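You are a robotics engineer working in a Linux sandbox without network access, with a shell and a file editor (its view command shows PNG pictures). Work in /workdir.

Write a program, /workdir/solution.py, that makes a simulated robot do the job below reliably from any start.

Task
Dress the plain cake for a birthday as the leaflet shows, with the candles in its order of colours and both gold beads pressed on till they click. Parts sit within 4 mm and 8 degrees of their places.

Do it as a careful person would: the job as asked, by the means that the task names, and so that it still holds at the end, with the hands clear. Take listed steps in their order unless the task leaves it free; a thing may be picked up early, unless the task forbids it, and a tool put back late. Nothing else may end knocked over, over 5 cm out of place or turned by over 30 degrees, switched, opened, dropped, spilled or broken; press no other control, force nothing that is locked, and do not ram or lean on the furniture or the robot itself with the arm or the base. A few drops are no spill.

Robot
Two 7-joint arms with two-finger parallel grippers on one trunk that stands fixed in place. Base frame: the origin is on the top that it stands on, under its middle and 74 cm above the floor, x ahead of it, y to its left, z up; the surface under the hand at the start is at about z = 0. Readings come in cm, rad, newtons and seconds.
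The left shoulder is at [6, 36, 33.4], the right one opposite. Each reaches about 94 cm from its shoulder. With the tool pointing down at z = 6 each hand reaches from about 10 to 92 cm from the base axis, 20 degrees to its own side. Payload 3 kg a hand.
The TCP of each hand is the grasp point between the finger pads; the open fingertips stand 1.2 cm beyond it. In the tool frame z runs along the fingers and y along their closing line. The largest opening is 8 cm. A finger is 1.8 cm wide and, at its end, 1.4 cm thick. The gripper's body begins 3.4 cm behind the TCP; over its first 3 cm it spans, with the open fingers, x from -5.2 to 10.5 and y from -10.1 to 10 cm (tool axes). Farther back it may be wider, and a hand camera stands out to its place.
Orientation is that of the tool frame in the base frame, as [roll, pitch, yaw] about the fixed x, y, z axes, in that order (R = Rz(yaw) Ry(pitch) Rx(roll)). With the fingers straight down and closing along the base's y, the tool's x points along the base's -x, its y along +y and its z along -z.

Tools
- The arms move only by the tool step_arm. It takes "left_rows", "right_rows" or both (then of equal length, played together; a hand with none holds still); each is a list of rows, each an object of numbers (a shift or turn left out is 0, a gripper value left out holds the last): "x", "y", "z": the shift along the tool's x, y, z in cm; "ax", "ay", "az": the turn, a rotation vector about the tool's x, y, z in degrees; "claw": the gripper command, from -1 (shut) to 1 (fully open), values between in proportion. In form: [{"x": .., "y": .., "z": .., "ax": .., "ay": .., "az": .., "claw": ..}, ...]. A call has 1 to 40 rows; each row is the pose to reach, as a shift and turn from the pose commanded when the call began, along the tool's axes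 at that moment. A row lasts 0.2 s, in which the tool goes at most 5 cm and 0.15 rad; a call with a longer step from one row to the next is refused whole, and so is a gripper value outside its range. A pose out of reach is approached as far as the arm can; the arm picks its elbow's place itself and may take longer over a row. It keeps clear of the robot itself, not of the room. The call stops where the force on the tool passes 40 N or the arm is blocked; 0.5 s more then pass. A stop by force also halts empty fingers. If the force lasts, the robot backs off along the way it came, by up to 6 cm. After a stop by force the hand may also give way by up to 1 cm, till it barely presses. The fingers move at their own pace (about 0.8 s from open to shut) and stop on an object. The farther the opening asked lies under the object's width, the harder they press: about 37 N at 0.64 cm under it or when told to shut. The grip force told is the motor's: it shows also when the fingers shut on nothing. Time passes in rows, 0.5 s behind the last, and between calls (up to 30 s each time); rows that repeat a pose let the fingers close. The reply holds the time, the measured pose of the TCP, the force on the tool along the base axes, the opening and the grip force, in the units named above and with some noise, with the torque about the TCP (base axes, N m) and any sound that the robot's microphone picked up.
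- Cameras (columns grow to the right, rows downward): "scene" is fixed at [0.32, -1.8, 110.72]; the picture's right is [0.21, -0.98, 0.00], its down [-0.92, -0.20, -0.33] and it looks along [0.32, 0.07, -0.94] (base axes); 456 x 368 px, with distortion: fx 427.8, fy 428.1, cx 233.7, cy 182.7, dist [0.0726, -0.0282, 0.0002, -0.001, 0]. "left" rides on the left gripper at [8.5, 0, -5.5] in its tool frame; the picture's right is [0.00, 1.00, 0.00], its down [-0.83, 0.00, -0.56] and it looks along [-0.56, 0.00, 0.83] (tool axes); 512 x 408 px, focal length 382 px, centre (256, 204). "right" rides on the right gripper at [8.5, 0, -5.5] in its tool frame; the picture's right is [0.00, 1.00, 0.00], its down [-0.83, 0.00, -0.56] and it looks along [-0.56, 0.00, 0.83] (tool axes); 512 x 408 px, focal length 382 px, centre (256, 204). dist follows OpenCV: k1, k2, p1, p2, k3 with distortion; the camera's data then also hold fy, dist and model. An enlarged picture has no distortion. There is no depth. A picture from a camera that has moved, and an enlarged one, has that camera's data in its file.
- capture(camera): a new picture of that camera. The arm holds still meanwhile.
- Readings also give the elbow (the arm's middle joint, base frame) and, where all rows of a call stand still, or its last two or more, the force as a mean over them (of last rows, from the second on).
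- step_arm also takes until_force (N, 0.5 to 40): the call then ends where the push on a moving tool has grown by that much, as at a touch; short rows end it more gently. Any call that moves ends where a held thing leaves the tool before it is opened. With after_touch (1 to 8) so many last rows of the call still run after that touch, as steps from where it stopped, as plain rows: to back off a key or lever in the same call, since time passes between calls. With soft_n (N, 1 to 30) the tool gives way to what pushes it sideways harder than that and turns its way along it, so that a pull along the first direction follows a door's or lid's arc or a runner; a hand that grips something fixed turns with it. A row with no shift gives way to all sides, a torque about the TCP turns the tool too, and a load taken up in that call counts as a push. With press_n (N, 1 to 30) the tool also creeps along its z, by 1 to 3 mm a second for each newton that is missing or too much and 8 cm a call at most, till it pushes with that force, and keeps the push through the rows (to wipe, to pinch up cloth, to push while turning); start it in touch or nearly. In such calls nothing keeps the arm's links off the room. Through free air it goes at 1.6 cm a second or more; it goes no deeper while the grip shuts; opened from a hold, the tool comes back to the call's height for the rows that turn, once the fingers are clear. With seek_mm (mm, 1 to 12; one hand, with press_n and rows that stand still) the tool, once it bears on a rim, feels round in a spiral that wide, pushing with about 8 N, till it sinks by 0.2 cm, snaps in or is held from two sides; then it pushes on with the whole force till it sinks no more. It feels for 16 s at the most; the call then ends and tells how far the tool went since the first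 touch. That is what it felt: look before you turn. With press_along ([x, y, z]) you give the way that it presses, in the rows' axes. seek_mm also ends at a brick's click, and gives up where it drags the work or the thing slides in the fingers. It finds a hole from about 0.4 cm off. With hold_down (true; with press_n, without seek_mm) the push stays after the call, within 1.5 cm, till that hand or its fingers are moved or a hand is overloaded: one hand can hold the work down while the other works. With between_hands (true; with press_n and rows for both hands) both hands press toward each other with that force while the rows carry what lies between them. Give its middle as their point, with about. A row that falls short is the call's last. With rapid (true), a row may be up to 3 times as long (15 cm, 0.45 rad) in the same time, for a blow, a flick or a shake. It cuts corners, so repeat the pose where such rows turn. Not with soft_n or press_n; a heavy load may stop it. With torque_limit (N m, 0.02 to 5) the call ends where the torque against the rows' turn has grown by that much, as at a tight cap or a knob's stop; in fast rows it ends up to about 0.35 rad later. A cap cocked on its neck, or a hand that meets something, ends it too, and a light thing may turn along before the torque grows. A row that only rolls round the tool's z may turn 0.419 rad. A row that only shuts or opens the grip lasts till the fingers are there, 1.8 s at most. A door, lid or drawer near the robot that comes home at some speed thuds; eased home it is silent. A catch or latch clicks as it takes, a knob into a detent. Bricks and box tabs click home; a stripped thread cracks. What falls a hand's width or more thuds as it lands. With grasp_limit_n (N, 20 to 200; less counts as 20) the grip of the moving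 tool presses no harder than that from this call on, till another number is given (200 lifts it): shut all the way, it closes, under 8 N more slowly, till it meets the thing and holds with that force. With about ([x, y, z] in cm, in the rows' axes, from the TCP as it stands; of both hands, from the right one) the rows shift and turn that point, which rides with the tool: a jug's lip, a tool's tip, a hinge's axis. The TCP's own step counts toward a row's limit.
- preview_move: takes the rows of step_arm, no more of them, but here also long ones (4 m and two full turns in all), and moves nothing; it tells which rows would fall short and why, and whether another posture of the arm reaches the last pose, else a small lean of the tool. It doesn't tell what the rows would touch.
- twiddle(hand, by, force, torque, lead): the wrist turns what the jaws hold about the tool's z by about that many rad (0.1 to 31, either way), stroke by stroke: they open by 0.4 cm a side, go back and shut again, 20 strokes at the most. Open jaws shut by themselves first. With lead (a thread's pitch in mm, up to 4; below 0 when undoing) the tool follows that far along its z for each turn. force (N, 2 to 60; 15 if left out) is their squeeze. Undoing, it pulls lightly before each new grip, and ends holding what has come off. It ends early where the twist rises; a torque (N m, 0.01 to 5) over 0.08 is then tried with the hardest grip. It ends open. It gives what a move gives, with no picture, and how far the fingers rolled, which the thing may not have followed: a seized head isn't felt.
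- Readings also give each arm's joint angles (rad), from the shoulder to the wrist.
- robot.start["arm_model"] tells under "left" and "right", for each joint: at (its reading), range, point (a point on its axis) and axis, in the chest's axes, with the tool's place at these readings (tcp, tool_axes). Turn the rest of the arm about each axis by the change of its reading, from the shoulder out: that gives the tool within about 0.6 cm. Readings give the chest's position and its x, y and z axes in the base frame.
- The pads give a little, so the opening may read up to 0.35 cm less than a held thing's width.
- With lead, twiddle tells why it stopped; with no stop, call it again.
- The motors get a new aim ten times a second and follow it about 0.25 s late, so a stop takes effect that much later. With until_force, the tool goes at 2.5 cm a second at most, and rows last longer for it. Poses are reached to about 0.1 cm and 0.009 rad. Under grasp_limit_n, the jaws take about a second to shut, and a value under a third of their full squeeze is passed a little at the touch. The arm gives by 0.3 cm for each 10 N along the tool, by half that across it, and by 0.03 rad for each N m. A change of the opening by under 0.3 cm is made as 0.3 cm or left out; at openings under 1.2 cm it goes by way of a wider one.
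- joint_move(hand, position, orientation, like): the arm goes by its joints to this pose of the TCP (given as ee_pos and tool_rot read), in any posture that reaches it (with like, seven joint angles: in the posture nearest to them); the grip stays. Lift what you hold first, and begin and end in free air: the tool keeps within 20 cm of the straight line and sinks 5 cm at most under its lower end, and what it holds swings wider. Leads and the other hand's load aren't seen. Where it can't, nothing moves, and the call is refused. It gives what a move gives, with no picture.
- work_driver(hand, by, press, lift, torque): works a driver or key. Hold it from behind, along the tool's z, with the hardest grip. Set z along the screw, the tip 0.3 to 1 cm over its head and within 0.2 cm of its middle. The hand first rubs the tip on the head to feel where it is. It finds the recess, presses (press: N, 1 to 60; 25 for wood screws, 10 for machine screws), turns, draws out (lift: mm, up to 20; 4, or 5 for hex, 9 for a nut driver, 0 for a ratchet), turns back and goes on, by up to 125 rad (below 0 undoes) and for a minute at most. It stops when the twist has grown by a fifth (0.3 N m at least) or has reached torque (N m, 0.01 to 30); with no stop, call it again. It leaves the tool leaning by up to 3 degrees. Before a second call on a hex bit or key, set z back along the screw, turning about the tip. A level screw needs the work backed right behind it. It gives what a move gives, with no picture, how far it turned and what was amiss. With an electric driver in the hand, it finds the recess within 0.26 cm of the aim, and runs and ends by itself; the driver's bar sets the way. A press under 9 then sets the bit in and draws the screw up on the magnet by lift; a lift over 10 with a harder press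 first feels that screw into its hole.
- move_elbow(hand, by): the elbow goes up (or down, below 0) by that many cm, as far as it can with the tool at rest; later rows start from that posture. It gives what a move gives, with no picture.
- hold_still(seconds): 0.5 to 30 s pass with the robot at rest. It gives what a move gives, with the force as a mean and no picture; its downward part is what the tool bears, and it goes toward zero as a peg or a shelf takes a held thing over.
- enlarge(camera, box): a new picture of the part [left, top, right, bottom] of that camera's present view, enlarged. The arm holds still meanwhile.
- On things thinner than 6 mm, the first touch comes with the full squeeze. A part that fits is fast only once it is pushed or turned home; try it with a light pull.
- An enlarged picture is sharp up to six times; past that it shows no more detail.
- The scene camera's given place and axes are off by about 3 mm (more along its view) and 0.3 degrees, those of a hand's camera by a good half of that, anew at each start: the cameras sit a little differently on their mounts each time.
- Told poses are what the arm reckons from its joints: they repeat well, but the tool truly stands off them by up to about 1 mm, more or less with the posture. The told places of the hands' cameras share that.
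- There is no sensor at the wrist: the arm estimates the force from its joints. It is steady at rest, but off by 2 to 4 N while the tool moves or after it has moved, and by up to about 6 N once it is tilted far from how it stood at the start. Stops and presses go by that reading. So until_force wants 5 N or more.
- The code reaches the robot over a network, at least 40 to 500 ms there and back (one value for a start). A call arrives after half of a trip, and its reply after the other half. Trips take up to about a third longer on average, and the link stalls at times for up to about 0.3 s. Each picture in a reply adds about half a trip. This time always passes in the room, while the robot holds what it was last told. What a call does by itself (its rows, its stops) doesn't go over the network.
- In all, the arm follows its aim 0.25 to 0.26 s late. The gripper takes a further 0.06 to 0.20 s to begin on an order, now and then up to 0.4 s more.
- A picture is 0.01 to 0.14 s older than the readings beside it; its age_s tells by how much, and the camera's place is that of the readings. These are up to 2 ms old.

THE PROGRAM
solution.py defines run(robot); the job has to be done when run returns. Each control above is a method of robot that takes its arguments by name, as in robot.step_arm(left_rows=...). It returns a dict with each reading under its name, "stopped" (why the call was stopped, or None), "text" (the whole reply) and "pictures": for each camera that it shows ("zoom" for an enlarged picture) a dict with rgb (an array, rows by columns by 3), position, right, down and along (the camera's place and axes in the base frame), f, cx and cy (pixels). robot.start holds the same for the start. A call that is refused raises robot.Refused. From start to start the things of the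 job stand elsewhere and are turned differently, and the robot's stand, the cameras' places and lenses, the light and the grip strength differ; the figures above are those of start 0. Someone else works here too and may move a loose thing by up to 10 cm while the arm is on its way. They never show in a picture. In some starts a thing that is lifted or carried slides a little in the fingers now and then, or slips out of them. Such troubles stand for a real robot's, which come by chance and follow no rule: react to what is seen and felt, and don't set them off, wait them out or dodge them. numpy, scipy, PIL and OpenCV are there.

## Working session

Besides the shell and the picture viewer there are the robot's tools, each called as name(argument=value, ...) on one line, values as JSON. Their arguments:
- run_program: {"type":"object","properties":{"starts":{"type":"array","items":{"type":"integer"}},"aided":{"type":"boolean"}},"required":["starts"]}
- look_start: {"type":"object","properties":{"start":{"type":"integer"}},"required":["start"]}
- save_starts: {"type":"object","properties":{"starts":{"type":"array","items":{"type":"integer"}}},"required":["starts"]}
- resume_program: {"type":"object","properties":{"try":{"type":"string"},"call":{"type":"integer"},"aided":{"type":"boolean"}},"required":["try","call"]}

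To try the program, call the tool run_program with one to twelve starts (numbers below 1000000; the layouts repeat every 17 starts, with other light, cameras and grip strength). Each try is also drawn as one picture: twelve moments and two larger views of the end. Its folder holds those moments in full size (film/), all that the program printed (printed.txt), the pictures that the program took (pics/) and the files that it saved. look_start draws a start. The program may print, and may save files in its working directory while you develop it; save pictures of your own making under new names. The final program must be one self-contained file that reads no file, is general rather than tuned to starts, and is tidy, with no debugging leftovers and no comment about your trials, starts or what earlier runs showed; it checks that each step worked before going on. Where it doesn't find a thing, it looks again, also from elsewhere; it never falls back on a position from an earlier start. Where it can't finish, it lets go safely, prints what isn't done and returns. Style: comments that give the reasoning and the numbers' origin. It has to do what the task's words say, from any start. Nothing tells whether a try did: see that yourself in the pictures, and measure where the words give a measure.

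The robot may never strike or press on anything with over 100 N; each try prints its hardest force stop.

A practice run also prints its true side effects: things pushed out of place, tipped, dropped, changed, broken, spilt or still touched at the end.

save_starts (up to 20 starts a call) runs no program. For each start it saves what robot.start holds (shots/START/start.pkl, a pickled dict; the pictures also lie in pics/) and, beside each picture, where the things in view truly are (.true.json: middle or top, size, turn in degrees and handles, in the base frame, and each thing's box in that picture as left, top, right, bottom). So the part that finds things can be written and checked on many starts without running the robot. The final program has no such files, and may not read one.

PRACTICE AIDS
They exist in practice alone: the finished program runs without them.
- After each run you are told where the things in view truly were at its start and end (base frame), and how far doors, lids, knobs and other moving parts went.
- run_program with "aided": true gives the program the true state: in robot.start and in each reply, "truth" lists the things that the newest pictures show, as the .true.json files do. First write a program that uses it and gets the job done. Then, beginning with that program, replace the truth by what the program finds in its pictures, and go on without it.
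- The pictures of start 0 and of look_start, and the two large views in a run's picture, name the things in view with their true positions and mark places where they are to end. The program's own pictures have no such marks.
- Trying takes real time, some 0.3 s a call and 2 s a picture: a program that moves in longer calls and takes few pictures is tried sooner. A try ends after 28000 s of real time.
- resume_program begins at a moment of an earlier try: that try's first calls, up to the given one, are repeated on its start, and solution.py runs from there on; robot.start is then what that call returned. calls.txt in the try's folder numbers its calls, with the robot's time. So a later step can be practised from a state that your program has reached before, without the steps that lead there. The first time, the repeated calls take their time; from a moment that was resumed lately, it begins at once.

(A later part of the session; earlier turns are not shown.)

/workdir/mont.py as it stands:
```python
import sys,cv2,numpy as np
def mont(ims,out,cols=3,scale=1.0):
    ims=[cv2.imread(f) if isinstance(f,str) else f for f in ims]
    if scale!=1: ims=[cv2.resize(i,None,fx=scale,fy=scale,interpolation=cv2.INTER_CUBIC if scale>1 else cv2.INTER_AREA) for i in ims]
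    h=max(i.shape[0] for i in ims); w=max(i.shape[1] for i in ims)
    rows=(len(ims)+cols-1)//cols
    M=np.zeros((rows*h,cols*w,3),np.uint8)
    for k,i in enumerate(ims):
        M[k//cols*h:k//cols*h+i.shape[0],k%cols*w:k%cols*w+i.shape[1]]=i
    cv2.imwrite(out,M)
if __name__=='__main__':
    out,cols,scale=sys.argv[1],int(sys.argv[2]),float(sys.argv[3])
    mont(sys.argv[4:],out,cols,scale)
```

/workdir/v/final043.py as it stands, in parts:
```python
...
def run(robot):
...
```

run_program(starts=[236,237,238,239,240,241,242,243,244,245,246,247], aided=false)

```text
start 236: the program ran to its end; ended at 1158 s after 731 calls; force stops 0; side effects: none; picture: runs/043_start236/film.png
truly, at the start (base frame, cm): iced plain cake middle [35.5, 8.5, 3.8], turned -90.0 degrees; candle holder middle [43.1, 42.9, 2.7], turned 60.0 degrees; red candle middle [38.5, 32.1, 4.4], turned -90.0 degrees; candle holder middle [33.1, 53.8, 1.1], turned 93.0 degrees; yellow candle middle [38.5, 45.3, 4.4], turned -90.0 degrees; candle holder middle [33.2, 41.9, 1.9], turned -91.0 degrees; green candle middle [38.5, 27.7, 4.4], turned -90.0 degrees; candle holder middle [26.8, 23.5, 1.9], turned 168.0 degrees; blue candle middle [38.5, 36.5, 4.4], turned -90.0 degrees; candle holder middle [43.5, 28.6, 2.7], turned -2.0 degrees; purple candle middle [38.5, 40.9, 4.4], turned -90.0 degrees; banner pole middle [41.5, -14.5, 8.4], turned -90.0 degrees; banner pole middle [41.5, -24.5, 8.4], turned -90.0 degrees; birthday banner middle [31.9, -14.3, 2.3], turned 98.0 degrees; pole bead middle [17.3, -7.4, 0.8], turned 94.0 degrees; pole bead middle [31.4, -29.6, 1.7], turned 29.0 degrees
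truly, at the end (base frame, cm): iced plain cake middle [35.4, 8.5, 3.8], turned -90.0 degrees; candle holder middle [33.7, 14.5, 7.3], turned 174.0 degrees; red candle middle [33.7, 14.5, 11.4], turned 116.0 degrees; candle holder middle [33.7, 2.5, 7.3], turned 4.0 degrees; yellow candle middle [30.4, 12.2, 11.4], turned -114.0 degrees; candle holder middle [30.4, 4.8, 7.3], turned -60.0 degrees; green candle middle [29.2, 8.5, 11.4], turned -42.0 degrees; candle holder middle [29.2, 8.5, 7.3], turned 89.0 degrees; blue candle middle [30.4, 4.8, 11.4], turned -57.0 degrees; candle holder middle [30.4, 12.2, 7.3], turned 1.0 degrees; purple candle middle [33.6, 2.5, 11.4], turned 99.0 degrees; banner pole middle [39.0, 14.5, 12.7], turned -43.0 degrees; banner pole middle [39.0, 2.5, 12.7], turned -116.0 degrees; birthday banner middle [39.0, 8.5, 17.5], turned -90.0 degrees; pole bead middle [39.0, 14.5, 20.2], turned -25.0 degrees; pole bead middle [39.0, 2.5, 20.2], turned -128.0 degrees
holder 5: there is no way to take the holder
The cake is dressed.

start 237: the program ran to its end; ended at 1300 s after 756 calls; force stops 0; side effects: none; picture: runs/043_start237/film.png
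truly, at the start (base frame, cm): iced plain cake middle [36.0, 7.8, 3.8], turned -95.0 degrees; candle holder middle [33.0, 43.3, 2.7], turned -95.0 degrees; red candle middle [38.5, 32.1, 4.4], turned -90.0 degrees; candle holder middle [34.4, 51.4, 1.9], turned -71.0 degrees; yellow candle middle [38.5, 45.3, 4.4], turned -90.0 degrees; candle holder middle [42.9, 37.0, 2.7], turned -138.0 degrees; green candle middle [38.5, 27.7, 4.4], turned -90.0 degrees; candle holder middle [46.1, 23.7, 1.9], turned -54.0 degrees; blue candle middle [38.5, 36.5, 4.4], turned -90.0 degrees; candle holder middle [42.0, 33.3, 1.9], turned 60.0 degrees; purple candle middle [38.5, 40.9, 4.4], turned -90.0 degrees; banner pole middle [41.9, -20.0, 8.4], turned -97.0 degrees; banner pole middle [40.8, -29.9, 8.4], turned -97.0 degrees; birthday banner middle [27.6, -25.0, 2.3], turned 156.0 degrees; pole bead middle [21.2, -11.3, 0.9], turned -161.0 degrees; pole bead middle [23.0, -30.3, 1.7], turned -39.0 degrees
truly, at the end (base frame, cm): iced plain cake middle [35.8, 7.9, 3.8], turned -95.0 degrees; candle holder middle [34.5, 13.9, 7.3], turned 41.0 degrees; red candle middle [34.5, 13.9, 11.4], turned 118.0 degrees; candle holder middle [33.6, 2.1, 7.3], turned 47.0 degrees; yellow candle middle [31.1, 12.0, 11.4], turned -125.0 degrees; candle holder middle [30.5, 4.6, 7.3], turned 84.0 degrees; green candle middle [29.6, 8.4, 11.4], turned -56.0 degrees; candle holder middle [29.6, 8.4, 7.3], turned -75.0 degrees; blue candle middle [30.5, 4.6, 11.4], turned -44.0 degrees; candle holder middle [31.1, 12.0, 7.3], turned -177.0 degrees; purple candle middle [33.6, 2.1, 11.4], turned 71.0 degrees; banner pole middle [39.9, 13.6, 12.7], turned -132.0 degrees; banner pole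 middle [38.8, 1.5, 12.7], turned -60.0 degrees; birthday banner middle [39.3, 7.6, 17.5], turned -95.0 degrees; pole bead middle [39.9, 13.6, 20.2], turned -139.0 degrees; pole bead middle [38.8, 1.5, 20.2], turned -168.0 degrees
bead on the left pole: its place is not where it was
bead on the left pole: its place is not where it was
bead on the left pole: its place is not where it was
bead on the left pole: the bead has moved
bead on the right pole: the bead is no longer where it was
The cake is dressed.

start 238: the program ran to its end; ended at 1387 s after 823 calls; force stops 0; side effects: none; picture: runs/043_start238/film.png
truly, at the start (base frame, cm): iced plain cake middle [33.9, 4.0, 3.8], turned -179.0 degrees; candle holder middle [42.9, 35.8, 1.9], turned -160.0 degrees; red candle middle [38.5, 27.1, 4.4], turned -90.0 degrees; candle holder middle [45.7, 39.6, 2.7], turned -58.0 degrees; yellow candle middle [38.5, 40.3, 4.4], turned -90.0 degrees; candle holder middle [29.3, 48.9, 1.9], turned -16.0 degrees; green candle middle [38.5, 22.7, 4.4], turned -90.0 degrees; candle holder middle [32.0, 24.9, 1.9], turned 96.0 degrees; blue candle middle [38.5, 31.5, 4.4], turned -90.0 degrees; candle holder middle [46.3, 23.3, 2.7], turned -150.0 degrees; purple candle middle [38.5, 35.9, 4.4], turned -90.0 degrees; banner pole middle [43.3, -19.6, 8.4], turned -83.0 degrees; banner pole middle [44.5, -29.6, 8.4], turned -83.0 degrees; birthday banner middle [31.2, -35.1, 2.3], turned 15.0 degrees; pole bead middle [20.5, -20.1, 0.9], turned 62.0 degrees; pole bead middle [46.7, -39.5, 0.9], turned 79.0 degrees
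truly, at the end (base frame, cm): iced plain cake middle [33.9, 4.2, 3.8], turned -179.0 degrees; candle holder middle [28.0, 5.8, 7.3], turned 86.0 degrees; red candle middle [39.9, 5.9, 11.4], turned -4.0 degrees; candle holder middle [30.2, 9.1, 7.3], turned -132.0 degrees; yellow candle middle [37.6, 9.2, 11.4], turned -109.0 degrees; candle holder middle [39.9, 5.9, 7.3], turned 126.0 degrees; green candle middle [33.8, 10.4, 11.4], turned -114.0 degrees; candle holder middle [33.8, 10.4, 7.3], turned 28.0 degrees; blue candle middle [30.2, 9.1, 11.4], turned -135.0 degrees; candle holder middle [37.6, 9.2, 7.3], turned -172.0 degrees; purple candle middle [28.0, 5.8, 11.4], turned -6.0 degrees; banner pole middle [40.0, 0.6, 12.7], turned -92.0 degrees; banner pole middle [28.0, 0.4, 12.7], turned -32.0 degrees; birthday banner middle [34.0, 0.5, 17.5], turned -179.0 degrees; pole bead middle [40.0, 0.6, 20.2], turned -178.0 degrees; pole bead middle [28.0, 0.4, 20.2], turned -44.0 degrees
holder 4: there is no way to take the holder
holder 4: the holder has moved
holder 4: the left hand fell short
holder 4: the right hand fell short
holder 4: the holder is no longer where it was
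The cake is dressed.

start 239: the program ran to its end; ended at 1119 s after 716 calls; force stops 0; side effects: none; picture: runs/043_start239/film.png
truly, at the start (base frame, cm): iced plain cake middle [37.4, -10.2, 3.8], turned -90.0 degrees; candle holder middle [45.0, 19.7, 1.9], turned 161.0 degrees; red candle middle [38.5, 12.1, 4.4], turned -90.0 degrees; candle holder middle [43.3, 15.6, 1.9], turned 86.0 degrees; yellow candle middle [38.5, 25.3, 4.4], turned -90.0 degrees; candle holder middle [32.8, 32.5, 1.9], turned -162.0 degrees; green candle middle [38.5, 7.7, 4.4], turned -90.0 degrees; candle holder middle [44.6, 5.0, 2.7], turned -25.0 degrees; blue candle middle [38.5, 16.5, 4.4], turned -90.0 degrees; candle holder middle [23.8, 28.3, 1.9], turned 77.0 degrees; purple candle middle [38.5, 20.9, 4.4], turned -90.0 degrees; banner pole middle [42.6, -34.7, 8.4], turned -85.0 degrees; banner pole middle [43.4, -44.7, 8.4], turned -85.0 degrees; birthday banner middle [38.5, -43.6, 2.3], turned 81.0 degrees; birthday cake leaflet middle [61.0, -6.0, 13.3], turned -90.0 degrees; candle board middle [34.5, 16.5, 1.6], turned -90.0 degrees
truly, at the end (base frame, cm): iced plain cake middle [37.2, -10.2, 3.8], turned -90.0 degrees; candle holder middle [35.5, -16.2, 7.3], turned 44.0 degrees; red candle middle [35.5, -4.3, 11.4], turned 85.0 degrees; candle holder middle [32.3, -6.4, 7.3], turned 113.0 degrees; yellow candle middle [32.3, -6.4, 11.4], turned -4.0 degrees; candle holder middle [35.5, -4.2, 7.3], turned 31.0 degrees; green candle middle [31.0, -10.2, 11.4], turned -13.0 degrees; candle holder middle [31.0, -10.2, 7.3], turned 128.0 degrees; blue candle middle [32.3, -13.9, 11.4], turned -39.0 degrees; candle holder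 middle [32.3, -13.9, 7.3], turned -31.0 degrees; purple candle middle [35.5, -16.2, 11.4], turned 68.0 degrees; banner pole middle [40.9, -4.2, 12.7], turned -35.0 degrees; banner pole middle [40.8, -16.3, 12.7], turned -53.0 degrees; birthday banner middle [40.9, -10.2, 17.5], turned 90.0 degrees; pole bead middle [40.8, -16.3, 20.2], turned -174.0 degrees; pole bead middle [40.9, -4.2, 20.2], turned 119.0 degrees
holder 4: there is no way to take the holder
The cake is dressed.

start 240: the program ran to its end; ended at 947 s after 595 calls; force stops 0; side effects: none; picture: runs/043_start240/film.png
truly, at the start (base frame, cm): iced plain cake middle [35.4, -1.5, 3.8], turned -91.0 degrees; candle holder middle [32.7, 40.5, 1.9], turned 51.0 degrees; red candle middle [38.5, 22.1, 4.4], turned -90.0 degrees; candle holder middle [31.7, 28.8, 2.7], turned -70.0 degrees; yellow candle middle [38.5, 35.3, 4.4], turned -90.0 degrees; candle holder middle [42.2, 38.1, 2.7], turned 128.0 degrees; green candle middle [38.5, 17.7, 4.4], turned -90.0 degrees; candle holder middle [21.6, 13.9, 1.9], turned -46.0 degrees; blue candle middle [38.5, 26.5, 4.4], turned -90.0 degrees; candle holder middle [22.6, 24.7, 2.7], turned -34.0 degrees; purple candle middle [38.5, 30.9, 4.4], turned -90.0 degrees; banner pole middle [41.6, -23.8, 8.4], turned -88.0 degrees; banner pole middle [41.9, -33.8, 8.4], turned -88.0 degrees; birthday banner middle [25.1, -39.1, 2.3], turned 30.0 degrees; birthday cake leaflet middle [61.2, 1.9, 13.3], turned -91.0 degrees; banner board middle [34.7, -29.1, 1.6], turned -88.0 degrees
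truly, at the end (base frame, cm): iced plain cake middle [35.2, -1.5, 3.8], turned -91.0 degrees; candle holder middle [33.3, -7.5, 7.3], turned -61.0 degrees; red candle middle [33.5, 4.5, 11.4], turned 97.0 degrees; candle holder middle [30.1, -5.3, 7.3], turned -88.0 degrees; yellow candle middle [30.2, 2.2, 11.4], turned 57.0 degrees; candle holder middle [33.5, 4.5, 7.3], turned -67.0 degrees; green candle middle [28.9, -1.5, 11.4], turned -25.0 degrees; candle holder middle [28.9, -1.5, 7.3], turned 153.0 degrees; blue candle middle [30.1, -5.3, 11.4], turned -45.0 degrees; candle holder middle [30.2, 2.2, 7.3], turned 119.0 degrees; purple candle middle [33.3, -7.5, 11.4], turned 69.0 degrees; banner pole middle [38.8, 4.4, 12.7], turned -114.0 degrees; banner pole middle [38.7, -7.6, 12.7], turned -63.0 degrees; birthday banner middle [38.8, -1.6, 17.5], turned -91.0 degrees; pole bead middle [38.8, 4.4, 20.2], turned 81.0 degrees; pole bead middle [38.7, -7.6, 20.2], turned -155.0 degrees
holder 4: the left arm has no free way
The cake is dressed.

start 241: the program ran to its end; ended at 993 s after 670 calls; force stops 0; side effects: none; picture: runs/043_start241/film.png
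truly, at the start (base frame, cm): iced plain cake middle [35.5, 8.5, 3.8], turned -90.0 degrees; candle holder middle [44.8, 36.8, 2.7], turned -28.0 degrees; red candle middle [41.1, 32.4, 4.4], turned -90.0 degrees; candle holder middle [46.3, 41.9, 2.7], turned 109.0 degrees; yellow candle middle [41.1, 45.6, 4.4], turned -90.0 degrees; candle holder middle [37.9, 43.6, 2.7], turned -80.0 degrees; green candle middle [41.1, 28.0, 4.4], turned -90.0 degrees; candle holder middle [24.4, 32.0, 1.9], turned 81.0 degrees; blue candle middle [41.1, 36.8, 4.4], turned -90.0 degrees; purple candle middle [41.1, 41.2, 4.4], turned -90.0 degrees; banner pole middle [41.5, -15.5, 8.4], turned -93.0 degrees; banner pole middle [41.0, -25.5, 8.4], turned -93.0 degrees; birthday banner middle [30.4, -20.6, 2.3], turned 25.0 degrees; pole bead middle [35.1, -32.2, 1.7], turned 100.0 degrees; birthday cake leaflet middle [61.8, 9.5, 13.3], turned -91.0 degrees; candle board middle [37.1, 36.8, 1.6], turned -90.0 degrees
truly, at the end (base frame, cm): iced plain cake middle [35.3, 8.6, 3.8], turned -90.0 degrees; candle holder middle [30.4, 4.9, 7.3], turned -172.0 degrees; red candle middle [33.6, 14.5, 11.4], turned 65.0 degrees; candle holder middle [33.7, 2.6, 7.3], turned -7.0 degrees; yellow candle middle [30.4, 12.2, 11.4], turned -124.0 degrees; candle holder middle [33.6, 14.5, 7.3], turned -126.0 degrees; green candle middle [29.1, 8.6, 11.4], turned -39.0 degrees; candle holder middle [30.4, 12.2, 7.3], turned -115.0 degrees; blue candle middle [30.4, 4.9, 11.4], turned -45.0 degrees; candle holder middle [29.1, 8.6, 7.3], turned 155.0 degrees; purple candle middle [33.7, 2.6, 11.4], turned 53.0 degrees; banner pole middle [39.0, 14.6, 12.7], turned -43.0 degrees;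 banner pole middle [38.9, 2.5, 12.7], turned -64.0 degrees; birthday banner middle [39.0, 8.5, 17.5], turned 90.0 degrees; pole bead middle [39.0, 14.6, 20.2], turned 123.0 degrees; pole bead middle [38.9, 2.5, 20.2], turned -177.0 degrees
The cake is dressed.

start 242: the program ran to its end; ended at 1662 s after 818 calls; force stops 0; side effects: none; picture: runs/043_start242/film.png
truly, at the start (base frame, cm): iced plain cake middle [22.0, -2.1, 3.8], turned -97.0 degrees; candle holder middle [28.2, 31.7, 1.9], turned 41.0 degrees; red candle middle [33.5, 22.1, 4.4], turned -90.0 degrees; candle holder middle [34.5, 42.2, 1.9], turned -125.0 degrees; yellow candle middle [33.5, 35.3, 4.4], turned -90.0 degrees; candle holder middle [28.7, 28.9, 1.9], turned -80.0 degrees; green candle middle [33.5, 17.7, 4.4], turned -90.0 degrees; candle holder middle [18.1, 15.9, 2.7], turned -113.0 degrees; blue candle middle [33.5, 26.5, 4.4], turned -90.0 degrees; candle holder middle [29.5, 10.6, 1.9], turned 107.0 degrees; purple candle middle [33.5, 30.9, 4.4], turned -90.0 degrees; banner pole middle [36.7, -28.8, 8.4], turned -88.0 degrees; banner pole middle [37.0, -38.8, 8.4], turned -88.0 degrees; birthday banner middle [22.9, -38.5, 2.3], turned -143.0 degrees; pole bead middle [10.2, -25.2, 0.9], turned -154.0 degrees; pole bead middle [27.2, -22.7, 1.7], turned -152.0 degrees
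truly, at the end (base frame, cm): iced plain cake middle [21.9, -2.0, 3.8], turned -97.0 degrees; candle holder middle [19.5, -7.7, 7.3], turned 163.0 degrees; red candle middle [20.8, 4.1, 11.4], turned 119.0 degrees; candle holder middle [16.6, -5.2, 7.3], turned -72.0 degrees; yellow candle middle [17.3, 2.2, 11.4], turned -179.0 degrees; candle holder middle [20.8, 4.1, 7.3], turned 39.0 degrees; green candle middle [15.7, -1.3, 11.4], turned -53.0 degrees; candle holder middle [15.7, -1.3, 7.3], turned 80.0 degrees; blue candle middle [16.6, -5.2, 11.4], turned 105.0 degrees; candle holder middle [17.3, 2.2, 7.3], turned 25.0 degrees; purple candle middle [19.5, -7.7, 11.4], turned 49.0 degrees; banner pole middle [26.1, 3.5, 12.7], turned -95.0 degrees; banner pole middle [24.8, -8.4, 12.7], turned -41.0 degrees; birthday banner middle [25.5, -2.4, 17.5], turned 84.0 degrees; pole bead middle [24.8, -8.4, 20.2], turned 179.0 degrees; pole bead middle [26.1, 3.5, 20.2], turned 166.0 degrees
banner: the left hand needs a new plan
banner: it did not go in
bead on the right pole: there is no way to take the bead
holder 4: there is no way to take the holder
holder 4: there is no way to take the holder
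The cake is dressed.

start 243: the program ran to its end; ended at 1129 s after 733 calls; force stops 0; side effects: none; picture: runs/043_start243/film.png
truly, at the start (base frame, cm): iced plain cake middle [37.1, -3.1, 3.8], turned 178.0 degrees; candle holder middle [46.2, 35.9, 2.7], turned -174.0 degrees; red candle middle [38.5, 22.1, 4.4], turned -90.0 degrees; candle holder middle [45.1, 31.6, 1.9], turned -135.0 degrees; yellow candle middle [38.5, 35.3, 4.4], turned -90.0 degrees; candle holder middle [33.9, 27.3, 2.7], turned -133.0 degrees; green candle middle [38.5, 17.7, 4.4], turned -90.0 degrees; candle holder middle [22.6, 16.5, 2.7], turned -134.0 degrees; blue candle middle [38.5, 26.5, 4.4], turned -90.0 degrees; candle holder middle [35.9, 12.3, 1.1], turned 122.0 degrees; purple candle middle [38.5, 30.9, 4.4], turned -90.0 degrees; banner pole middle [41.5, -24.5, 8.4], turned -90.0 degrees; banner pole middle [41.5, -34.5, 8.4], turned -90.0 degrees; birthday banner middle [44.2, -43.6, 1.5], turned 16.0 degrees; pole bead middle [24.3, -24.5, 1.7], turned -109.0 degrees; pole bead middle [26.7, -37.7, 1.7], turned 104.0 degrees
truly, at the end (base frame, cm): iced plain cake middle [37.0, -3.0, 3.8], turned 178.0 degrees; candle holder middle [43.0, -1.6, 7.3], turned -112.0 degrees; red candle middle [43.0, -1.6, 11.4], turned 6.0 degrees; candle holder middle [33.5, 2.1, 7.3], turned 62.0 degrees; yellow candle middle [40.9, 1.8, 11.4], turned -115.0 degrees; candle holder middle [40.9, 1.8, 7.3], turned -62.0 degrees; green candle middle [37.2, 3.1, 11.4], turned -144.0 degrees; candle holder middle [37.2, 3.1, 7.3], turned -78.0 degrees; blue candle middle [33.5, 2.1, 11.4], turned -127.0 degrees; candle holder middle [31.1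, -1.1, 7.3], turned 33.0 degrees; purple candle middle [31.1, -1.1, 11.4], turned 2.0 degrees; banner pole middle [42.9, -6.8, 12.7], turned -114.0 degrees; banner pole middle [30.8, -6.4, 12.7], turned -15.0 degrees; birthday banner middle [36.9, -6.6, 17.5], turned -2.0 degrees; pole bead middle [42.9, -6.8, 20.2], turned -118.0 degrees; pole bead middle [30.8, -6.4, 20.2], turned -127.0 degrees
bead on the right pole: the bead has moved
bead on the right pole: the bead is not to be seen in the hand
holder 3: there is no way to take the holder
holder 3: the right hand needs a new plan
holder 3: it did not go in
holder 3: the right hand needs a new plan
holder 1: the left hand needs a new plan
purple candle: it is not seen to sit right
The cake is dressed.

start 244: the program ran to its end; ended at 1282 s after 774 calls; force stops 0; side effects: none; picture: runs/043_start244/film.png
truly, at the start (base frame, cm): iced plain cake middle [28.5, -1.4, 3.8], turned 11.0 degrees; candle holder middle [32.3, 28.8, 1.9], turned 30.0 degrees; red candle middle [38.5, 22.1, 4.4], turned -90.0 degrees; candle holder middle [35.1, 41.5, 1.9], turned -74.0 degrees; yellow candle middle [38.5, 35.3, 4.4], turned -90.0 degrees; candle holder middle [45.6, 37.8, 1.9], turned 62.0 degrees; green candle middle [38.5, 17.7, 4.4], turned -90.0 degrees; candle holder middle [44.0, 26.1, 1.9], turned 2.0 degrees; blue candle middle [38.5, 26.5, 4.4], turned -90.0 degrees; candle holder middle [24.6, 43.9, 1.9], turned 10.0 degrees; purple candle middle [38.5, 30.9, 4.4], turned -90.0 degrees; banner pole middle [45.1, -27.2, 8.4], turned -95.0 degrees; banner pole middle [44.3, -37.2, 8.4], turned -95.0 degrees; birthday banner middle [30.4, -42.0, 2.3], turned -176.0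 degrees; pole bead middle [14.3, -20.6, 0.9], turned 105.0 degrees; pole bead middle [26.4, -30.9, 1.7], turned 44.0 degrees
truly, at the end (base frame, cm): iced plain cake middle [28.5, -1.6, 3.8], turned 11.0 degrees; candle holder middle [29.7, -7.6, 7.3], turned 79.0 degrees; red candle middle [22.9, -4.3, 11.4], turned -153.0 degrees; candle holder middle [23.0, -4.3, 7.3], turned 78.0 degrees; yellow candle middle [25.8, -7.1, 11.4], turned 176.0 degrees; candle holder middle [33.1, -5.7, 7.3], turned 54.0 degrees; green candle middle [29.7, -7.6, 11.4], turned -122.0 degrees; candle holder middle [25.8, -7.1, 7.3], turned -144.0 degrees; blue candle middle [33.1, -5.7, 11.4], turned -45.0 degrees; candle holder middle [34.7, -2.1, 7.3], turned 136.0 degrees; purple candle middle [34.7, -2.1, 11.4], turned -161.0 degrees; banner pole middle [22.0, 0.9, 12.7], turned -131.0 degrees; banner pole middle [33.8, 3.1, 12.7], turned -80.0 degrees; birthday banner middle [27.9, 2.0, 17.5], turned -170.0 degrees; pole bead middle [22.0, 0.9, 20.2], turned 30.0 degrees; pole bead middle [33.8, 3.1, 20.2], turned 12.0 degrees
bead on the right pole: its place is not where it was
holder 3: there is no way to take the holder
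holder 3: there is no way to take the holder
The cake is dressed.

start 245: the program ran to its end; ended at 1294 s after 701 calls; force stops 0; side effects: none; picture: runs/043_start245/film.png
truly, at the start (base frame, cm): iced plain cake middle [36.9, 7.7, 3.8], turned -92.0 degrees; candle holder middle [34.8, 50.0, 1.1], turned 52.0 degrees; red candle middle [38.5, 32.1, 4.4], turned -90.0 degrees; candle holder middle [42.8, 51.9, 1.9], turned 150.0 degrees; yellow candle middle [38.5, 45.3, 4.4], turned -90.0 degrees; candle holder middle [32.8, 39.5, 2.7], turned -64.0 degrees; green candle middle [38.5, 27.7, 4.4], turned -90.0 degrees; candle holder middle [33.6, 27.1, 2.7], turned 38.0 degrees; blue candle middle [38.5, 36.5, 4.4], turned -90.0 degrees; candle holder middle [42.6, 32.0, 1.9], turned 110.0 degrees; purple candle middle [38.5, 40.9, 4.4], turned -90.0 degrees; banner pole middle [41.3, -14.9, 8.4], turned -93.0 degrees; banner pole middle [40.8, -24.9, 8.4], turned -93.0 degrees; birthday banner middle [48.2, -17.4, 1.1], turned -74.0 degrees; pole bead middle [17.0, -14.7, 0.9], turned 83.0 degrees; pole bead middle [23.0, -31.2, 1.7], turned 100.0 degrees
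truly, at the end (base frame, cm): iced plain cake middle [36.7, 7.8, 3.8], turned -92.0 degrees; candle holder middle [35.2, 13.8, 7.3], turned -62.0 degrees; red candle middle [35.2, 13.8, 11.4], turned 93.0 degrees; candle holder middle [34.8, 2.0, 7.3], turned -68.0 degrees; yellow candle middle [31.8, 11.7, 11.4], turned -119.0 degrees; candle holder middle [31.6, 4.3, 7.3], turned 141.0 degrees; green candle middle [30.5, 8.0, 11.4], turned -57.0 degrees; candle holder middle [30.5, 8.0, 7.3], turned 161.0 degrees; blue candle middle [31.6, 4.3, 11.4], turned -56.0 degrees; candle holder middle [31.9, 11.7, 7.3], turned 66.0 degrees; purple candle middle [34.8, 1.9, 11.4], turned 37.0 degrees; banner pole middle [40.6, 13.7, 12.7], turned -63.0 degrees; banner pole middle [40.1, 1.7, 12.7], turned -67.0 degrees; birthday banner middle [40.3, 7.7, 17.5], turned -92.0 degrees; pole bead middle [40.6, 13.7, 20.2], turned 148.0 degrees; pole bead middle [40.1, 1.7, 20.2], turned 58.0 degrees
banner: the banner is no longer where it was
banner: the banner is no longer where it was
The cake is dressed.

start 246: the program ran to its end; ended at 1079 s after 654 calls; force stops 0; side effects: none; picture: runs/043_start246/film.png
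truly, at the start (base frame, cm): iced plain cake middle [35.0, -0.5, 3.8], turned -86.0 degrees; candle holder middle [44.5, 37.7, 2.7], turned -85.0 degrees; red candle middle [38.5, 22.1, 4.4], turned -90.0 degrees; candle holder middle [45.2, 32.3, 2.7], turned -33.0 degrees; yellow candle middle [38.5, 35.3, 4.4], turned -90.0 degrees; candle holder middle [33.1, 32.1, 1.9], turned -107.0 degrees; green candle middle [38.5, 17.7, 4.4], turned -90.0 degrees; candle holder middle [24.2, 33.8, 2.7], turned 135.0 degrees; blue candle middle [38.5, 26.5, 4.4], turned -90.0 degrees; candle holder middle [21.6, 17.3, 1.9], turned 46.0 degrees; purple candle middle [38.5, 30.9, 4.4], turned -90.0 degrees; banner pole middle [43.2, -26.5, 8.4], turned -90.0 degrees; banner pole middle [43.2, -36.5, 8.4], turned -90.0 degrees; birthday banner middle [28.1, -31.1, 2.3], turned 144.0 degrees; pole bead middle [27.1, -19.5, 1.7], turned -164.0 degrees; pole bead middle [38.4, -42.1, 1.7], turned -4.0 degrees
truly, at the end (base frame, cm): iced plain cake middle [34.8, -0.5, 3.8], turned -87.0 degrees; candle holder middle [33.5, -6.6, 7.3], turned 166.0 degrees; red candle middle [32.8, 5.4, 11.4], turned 110.0 degrees; candle holder middle [32.8, 5.4, 7.3], turned 113.0 degrees; yellow candle middle [29.8, 2.9, 11.4], turned 81.0 degrees; candle holder middle [29.7, 2.9, 7.3], turned 107.0 degrees; green candle middle [28.7, -0.9, 11.4], turned -33.0 degrees; candle holder middle [30.2, -4.5, 7.3], turned -7.0 degrees; blue candle middle [30.2, -4.5, 11.4], turned -46.0 degrees; candle holder middle [28.7, -0.9, 7.3], turned -89.0 degrees; purple candle middle [33.5, -6.6, 11.4], turned 65.0 degrees; banner pole middle [38.1, 5.8, 12.7], turned -138.0 degrees; banner pole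 middle [38.8, -6.3, 12.7], turned -41.0 degrees; birthday banner middle [38.4, -0.3, 17.5], turned -86.0 degrees; pole bead middle [38.1, 5.8, 20.2], turned -113.0 degrees; pole bead middle [38.8, -6.3, 20.2], turned 79.0 degrees
holder 5: the left hand needs a new plan
The cake is dressed.

start 247: the program ran to its end; ended at 1133 s after 672 calls; force stops 0; side effects: none; picture: runs/043_start247/film.png
truly, at the start (base frame, cm): iced plain cake middle [26.1, 4.0, 3.8], turned 91.0 degrees; candle holder middle [30.1, 47.4, 1.9], turned -173.0 degrees; red candle middle [33.5, 27.1, 4.4], turned -90.0 degrees; candle holder middle [28.6, 30.6, 2.7], turned -41.0 degrees; yellow candle middle [33.5, 40.3, 4.4], turned -90.0 degrees; candle holder middle [29.7, 41.7, 2.7], turned 133.0 degrees; green candle middle [33.5, 22.7, 4.4], turned -90.0 degrees; candle holder middle [26.1, 19.0, 1.4], turned -160.0 degrees; blue candle middle [33.5, 31.5, 4.4], turned -90.0 degrees; candle holder middle [43.9, 19.0, 1.9], turned -169.0 degrees; purple candle middle [33.5, 35.9, 4.4], turned -90.0 degrees; banner pole middle [40.1, -22.2, 8.4], turned -95.0 degrees; banner pole middle [39.3, -32.2, 8.4], turned -95.0 degrees; birthday banner middle [32.9, -36.6, 2.3], turned 80.0 degrees; pole bead middle [19.9, -12.5, 0.8], turned 108.0 degrees; pole bead middle [21.3, -24.7, 1.7], turned 60.0 degrees
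truly, at the end (base frame, cm): iced plain cake middle [26.3, 4.1, 3.8], turned 91.0 degrees; candle holder middle [28.0, 10.1, 7.3], turned -77.0 degrees; red candle middle [28.1, -1.8, 11.4], turned -81.0 degrees; candle holder middle [31.4, 0.4, 7.3], turned -66.0 degrees; yellow candle middle [31.4, 0.4, 11.4], turned 178.0 degrees; candle holder middle [28.1, -1.8, 7.3], turned -57.0 degrees; green candle middle [32.6, 4.2, 11.4], turned -46.0 degrees; candle holder middle [31.2, 7.9, 7.3], turned 115.0 degrees; blue candle middle [31.2, 7.9, 11.4], turned -29.0 degrees; candle holder middle [32.6, 4.2, 7.3], turned 87.0 degrees; purple candle middle [28.0, 10.1, 11.4], turned -95.0 degrees; banner pole middle [22.8, -2.0, 12.7], turned -74.0 degrees; banner pole middle [22.6, 10.0, 12.7], turned -42.0 degrees; birthday banner middle [22.6, 4.1, 17.5], turned -89.0 degrees; pole bead middle [22.8, -2.0, 20.2], turned 106.0 degrees; pole bead middle [22.6, 10.0, 20.2], turned -5.0 degrees
holder 3: there is no way to take the holder
holder 2: the fingers did not close on the holder as planned
The cake is dressed.
```

```bash
cd /workdir; ls runs/043_start236 runs/043_start236/film; ls runs/043_start236/pics | tail -5; head -5 runs/043_start236/calls.txt; for d in runs/043_*; do echo $d $(grep -c -i -E "snap" $d/calls.txt) $(grep -c -i thud $d/calls.txt) $(grep -c -i "left the tool" $d/calls.txt); done
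```

```text
runs/043_start236:
calls.txt
film
film.png
pics
printed.txt
solution.py

runs/043_start236/film:
00_0s.png
01_40s.png
02_88s.png
03_129s.png
04_188s.png
05_268s.png
06_413s.png
07_570s.png
08_705s.png
09_842s.png
10_1040s.png
11_1158s.png
773_zoom.png
780_zoom.json
780_zoom.png
785_zoom.json
785_zoom.png
1 4.1 s step_arm
2 7.7 s step_arm
3 9.9 s joint_move
4 12.2 s joint_move
5 13.3 s hold_still
runs/043_start236 0 0 0
runs/043_start237 0 0 0
runs/043_start238 0 0 0
runs/043_start239 0 0 0
runs/043_start240 0 0 0
runs/043_start241 0 0 0
runs/043_start242 0 0 0
runs/043_start243 0 0 0
runs/043_start244 0 0 0
runs/043_start245 0 0 0
runs/043_start246 0 0 0
runs/043_start247 0 0 0
```

View /workdir/runs/043_start238/film.png

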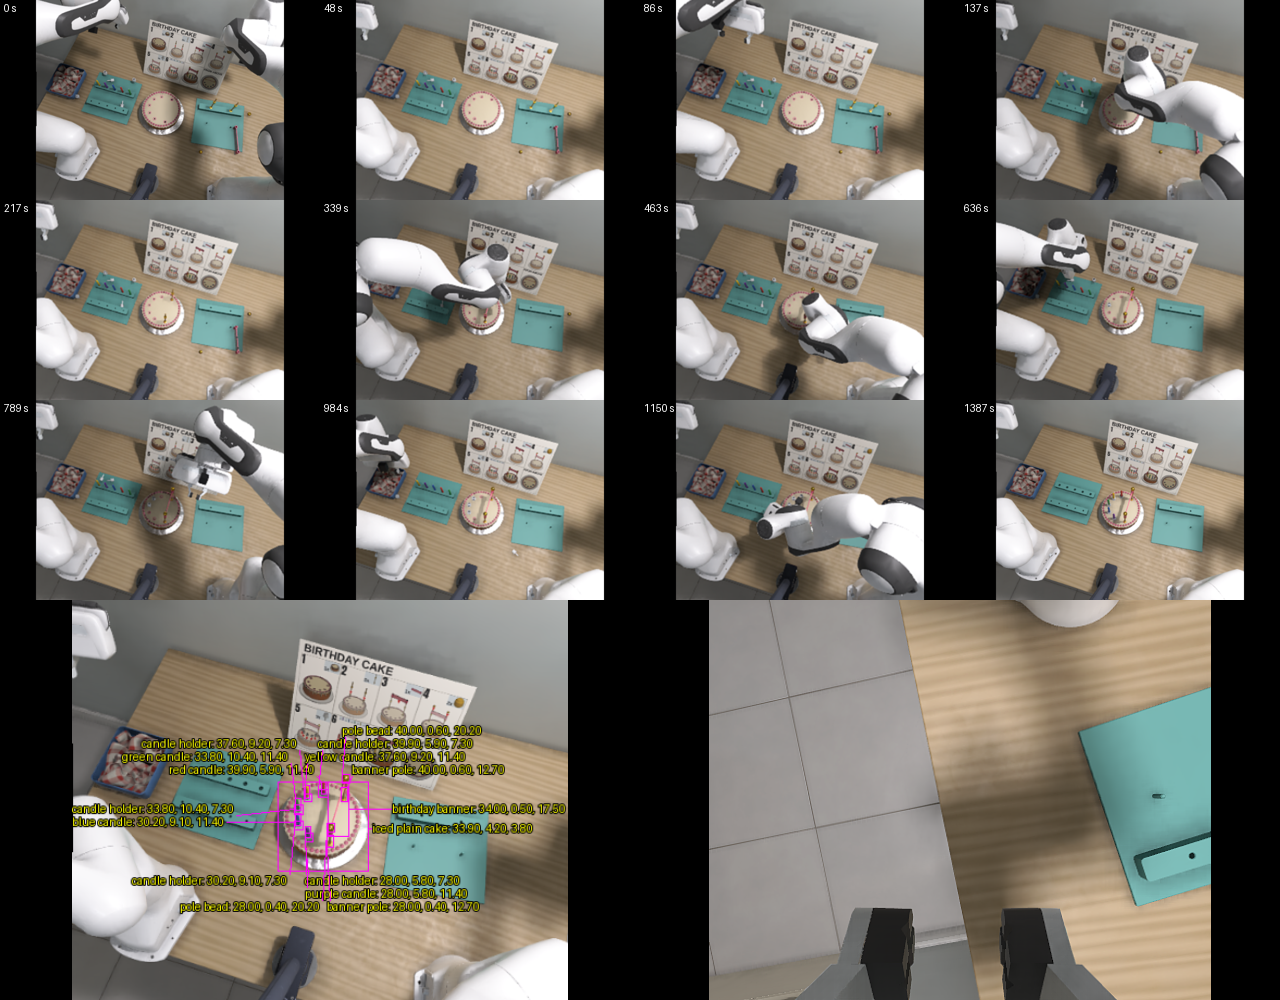

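```bash
cd /workdir && python3 - <<'E'
import glob,json,re,os,subprocess
import numpy as np
fs=[]
for d in sorted(glob.glob('runs/043_*')):
    calls=[l.split() for l in open(d+'/calls.txt')]
    ps=sorted(glob.glob(d+'/pics/*.png'),key=lambda p:int(os.path.basename(p).split('_')[0]))
    fs.append(ps[-1]); print(d,[os.path.basename(p) for p in ps[-3:]])
subprocess.run(['python3','mont.py','v/end043a.png','3','1.0']+fs[:6])
subprocess.run(['python3','mont.py','v/end043b.png','3','1.0']+fs[6:])
E
cat runs/043_start238/printed.txt; tail -3 runs/043_start238/calls.txt
```

```text
runs/043_start236 ['773_zoom.png', '780_zoom.png', '785_zoom.png']
runs/043_start237 ['803_zoom.png', '809_zoom.png', '816_zoom.png']
runs/043_start238 ['872_zoom.png', '877_zoom.png', '883_zoom.png']
runs/043_start239 ['761_zoom.png', '767_zoom.png', '770_zoom.png']
runs/043_start240 ['638_zoom.png', '645_zoom.png', '648_zoom.png']
runs/043_start241 ['708_zoom.png', '715_zoom.png', '723_zoom.png']
runs/043_start242 ['865_zoom.png', '872_zoom.png', '878_zoom.png']
runs/043_start243 ['784_zoom.png', '787_zoom.png', '790_zoom.png']
runs/043_start244 ['823_zoom.png', '826_zoom.png', '832_zoom.png']
runs/043_start245 ['748_zoom.png', '754_zoom.png', '760_zoom.png']
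runs/043_start246 ['699_zoom.png', '705_zoom.png', '711_zoom.png']
runs/043_start247 ['715_zoom.png', '720_zoom.png', '726_zoom.png']
holder 4: there is no way to take the holder
holder 4: the holder has moved
holder 4: the left hand fell short
holder 4: the right hand fell short
holder 4: the holder is no longer where it was
The cake is dressed.
814 1382.5 s hold_still
815 1386.1 s joint_move
816 1387.3 s hold_still
```

View /workdir/v/end043a.png

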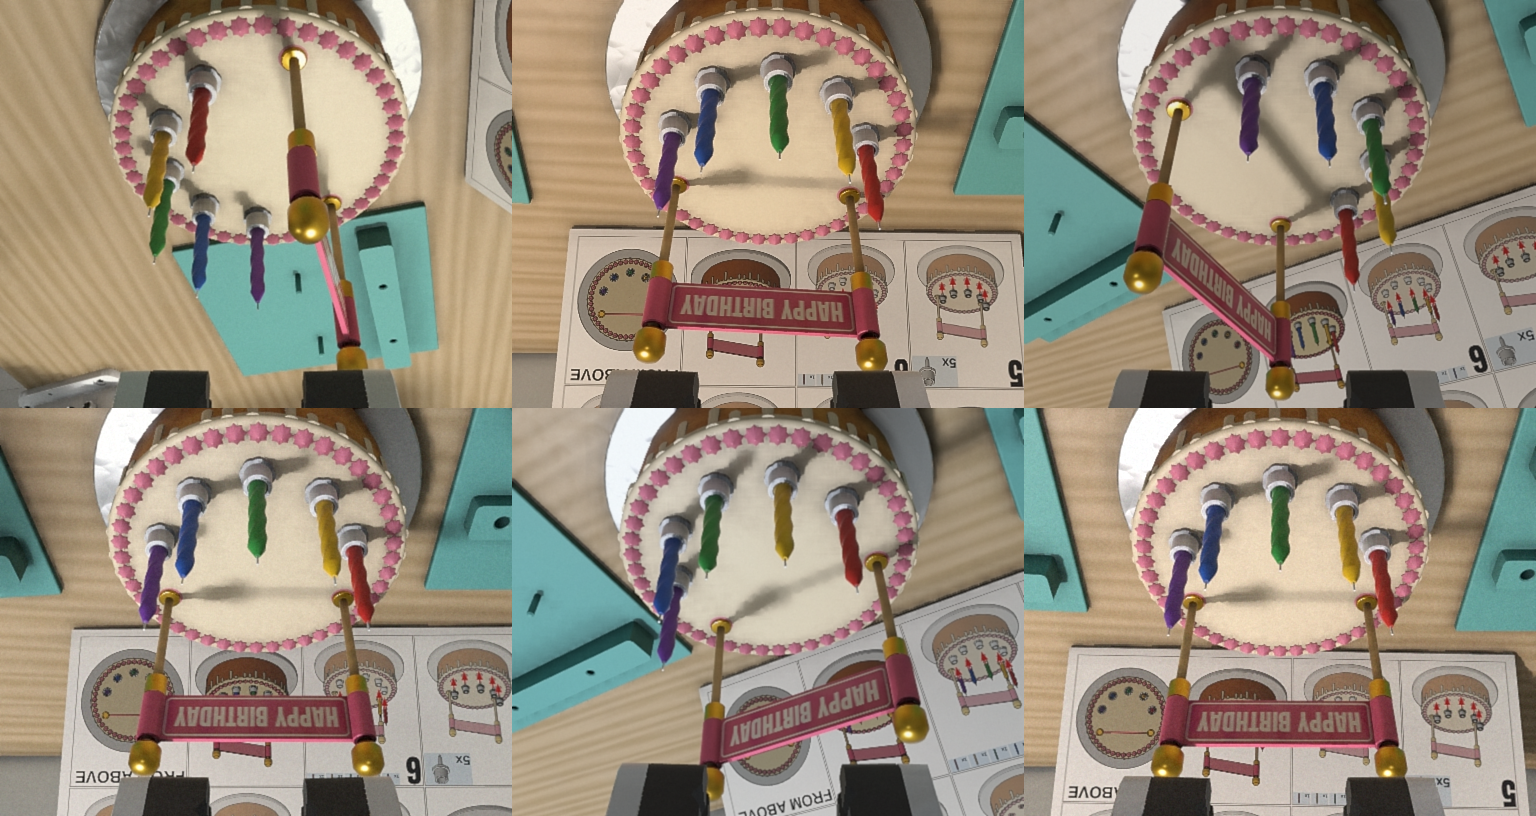

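View /workdir/v/end043b.png

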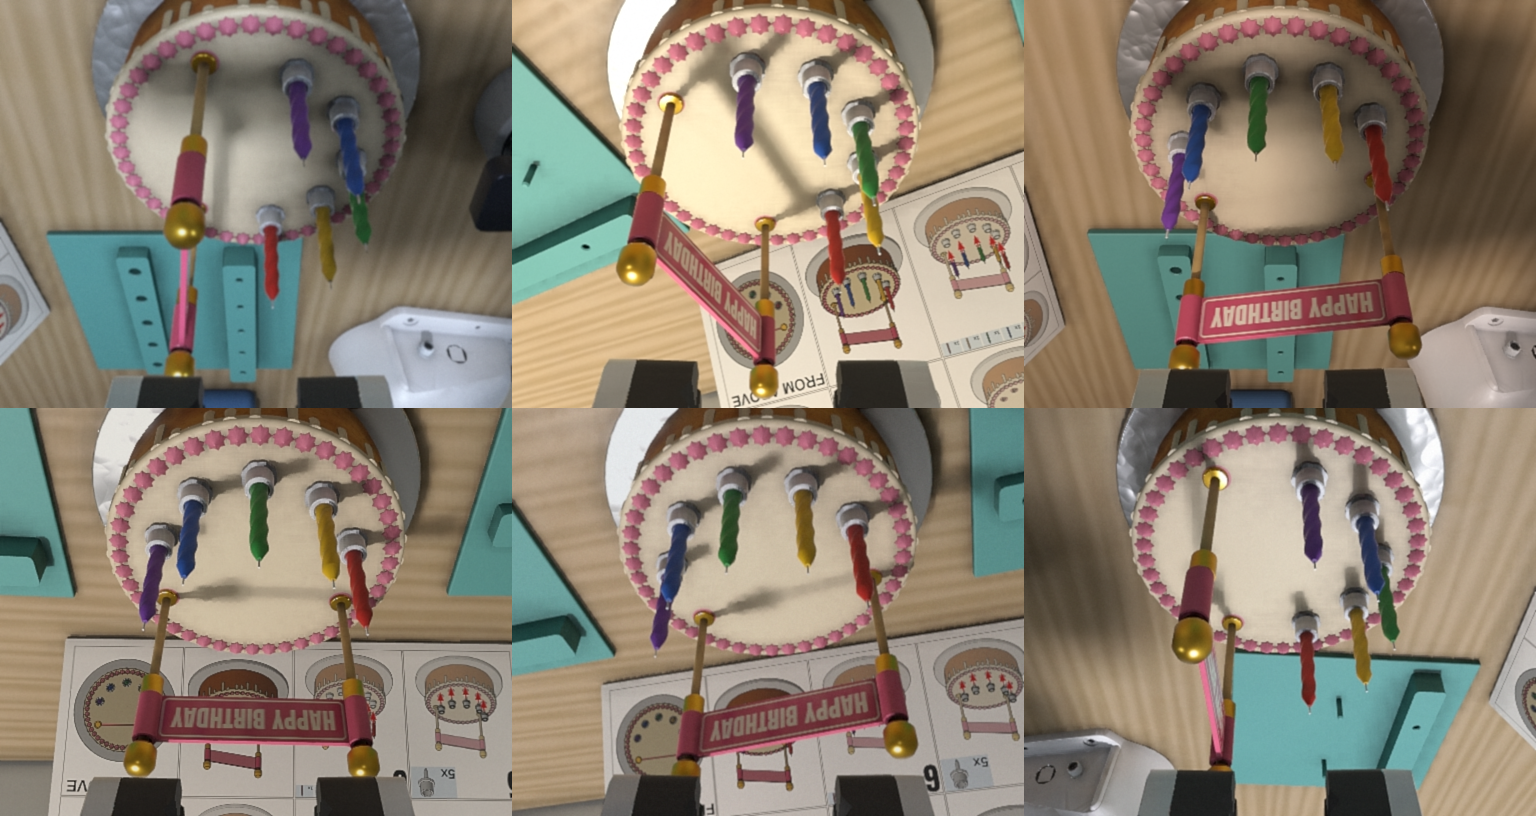

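```bash
cd /workdir && python3 - <<'E'
import glob,os,subprocess
fs=[]
for s in (236,242,247):
    ps=sorted(glob.glob(f'runs/043_start{s}/pics/*.png'),key=lambda p:int(os.path.basename(p).split('_')[0]))
    fs+=ps[-3:-1]
subprocess.run(['python3','mont.py','v/end043c.png','2','0.9']+fs)
E
ls runs/043_start238/pics/*.png | wc -l; ls runs/043_start238/pics/ | grep png | tr '\n' ' '; echo; ls runs/043_start245/pics/ | grep png | head -70 | tr '\n' ' '
```

```text
190
000_left.png 000_right.png 000_scene.png 009_right.png 010_zoom.png 014_right.png 015_zoom.png 018_right.png 019_zoom.png 023_zoom.png 029_left.png 030_zoom.png 034_zoom.png 040_right.png 046_left.png 050_left.png 051_zoom.png 054_left.png 056_zoom.png 057_zoom.png 059_zoom.png 060_zoom.png 062_zoom.png 064_zoom.png 065_zoom.png 066_zoom.png 067_zoom.png 068_zoom.png 069_zoom.png 071_zoom.png 072_zoom.png 073_zoom.png 074_zoom.png 075_zoom.png 077_zoom.png 083_right.png 084_zoom.png 086_zoom.png 087_zoom.png 093_zoom.png 095_zoom.png 105_right.png 108_right.png 111_right.png 118_zoom.png 123_zoom.png 125_right.png 136_right.png 138_right.png 141_right.png 148_zoom.png 152_zoom.png 156_zoom.png 159_zoom.png 166_zoom.png 174_right.png 176_right.png 198_right.png 200_right.png 204_right.png 206_right.png 213_right.png 217_zoom.png 225_zoom.png 229_zoom.png 231_zoom.png 241_zoom.png 242_zoom.png 245_zoom.png 266_zoom.png 272_zoom.png 275_zoom.png 280_zoom.png 282_zoom.png 298_zoom.png 301_zoom.png 306_zoom.png 308_zoom.png 331_zoom.png 338_zoom.png 342_zoom.png 344_zoom.png 354_zoom.png 355_zoom.png 358_zoom.png 360_zoom.png 381_zoom.png 385_zoom.png 389_zoom.png 397_zoom.png 399_zoom.png 413_right.png 414_zoom.png 416_zoom.png 431_left.png 434_left.png 436_left.png 443_zoom.png 447_zoom.png 451_zoom.png 455_zoom.png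 457_zoom.png 465_left.png 468_left.png 475_zoom.png 478_zoom.png 481_zoom.png 484_zoom.png 487_zoom.png 491_zoom.png 495_zoom.png 499_zoom.png 503_zoom.png 505_zoom.png 512_zoom.png 516_zoom.png 519_zoom.png 526_zoom.png 528_zoom.png 539_zoom.png 543_zoom.png 546_left.png 547_zoom.png 550_zoom.png 553_zoom.png 558_zoom.png 560_zoom.png 572_left.png 573_zoom.png 575_zoom.png 586_right.png 589_right.png 591_right.png 597_zoom.png 603_zoom.png 606_zoom.png 611_zoom.png 613_zoom.png 631_zoom.png 635_zoom.png 638_zoom.png 641_zoom.png 645_zoom.png 647_zoom.png 663_left.png 664_zoom.png 666_zoom.png 677_right.png 680_right.png 686_zoom.png 690_zoom.png 698_zoom.png 703_zoom.png 705_zoom.png 717_left.png 718_zoom.png 720_zoom.png 730_right.png 733_right.png 736_right.png 742_zoom.png 748_zoom.png 750_zoom.png 758_zoom.png 761_zoom.png 767_zoom.png 771_zoom.png 774_zoom.png 782_left.png 785_zoom.png 787_zoom.png 793_zoom.png 797_zoom.png 799_zoom.png 809_zoom.png 812_zoom.png 814_zoom.png 822_zoom.png 827_zoom.png 829_zoom.png 838_left.png 841_zoom.png 847_zoom.png 851_zoom.png 853_zoom.png 863_left.png 866_zoom.png 872_zoom.png 877_zoom.png 883_zoom.png 
000_left.png 000_right.png 000_scene.png 010_left.png 011_zoom.png 015_left.png 016_zoom.png 023_right.png 024_zoom.png 027_zoom.png 034_left.png 035_zoom.png 038_zoom.png 045_right.png 051_left.png 055_left.png 056_zoom.png 059_left.png 060_zoom.png 062_zoom.png 064_zoom.png 066_zoom.png 068_zoom.png 069_zoom.png 070_zoom.png 071_zoom.png 072_zoom.png 074_zoom.png 075_zoom.png 076_zoom.png 077_zoom.png 078_zoom.png 080_zoom.png 081_zoom.png 087_right.png 088_zoom.png 090_zoom.png 095_zoom.png 097_zoom.png 108_right.png 112_right.png 114_right.png 122_zoom.png 127_zoom.png 129_right.png 139_right.png 142_right.png 145_right.png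 148_right.png 155_zoom.png 161_zoom.png 164_zoom.png 170_right.png 171_zoom.png 175_zoom.png 180_zoom.png 184_zoom.png 188_zoom.png 193_zoom.png 199_right.png 200_zoom.png 203_zoom.png 207_zoom.png 211_zoom.png 213_zoom.png 227_right.png 228_zoom.png 231_left.png 244_left.png 247_left.png 
```

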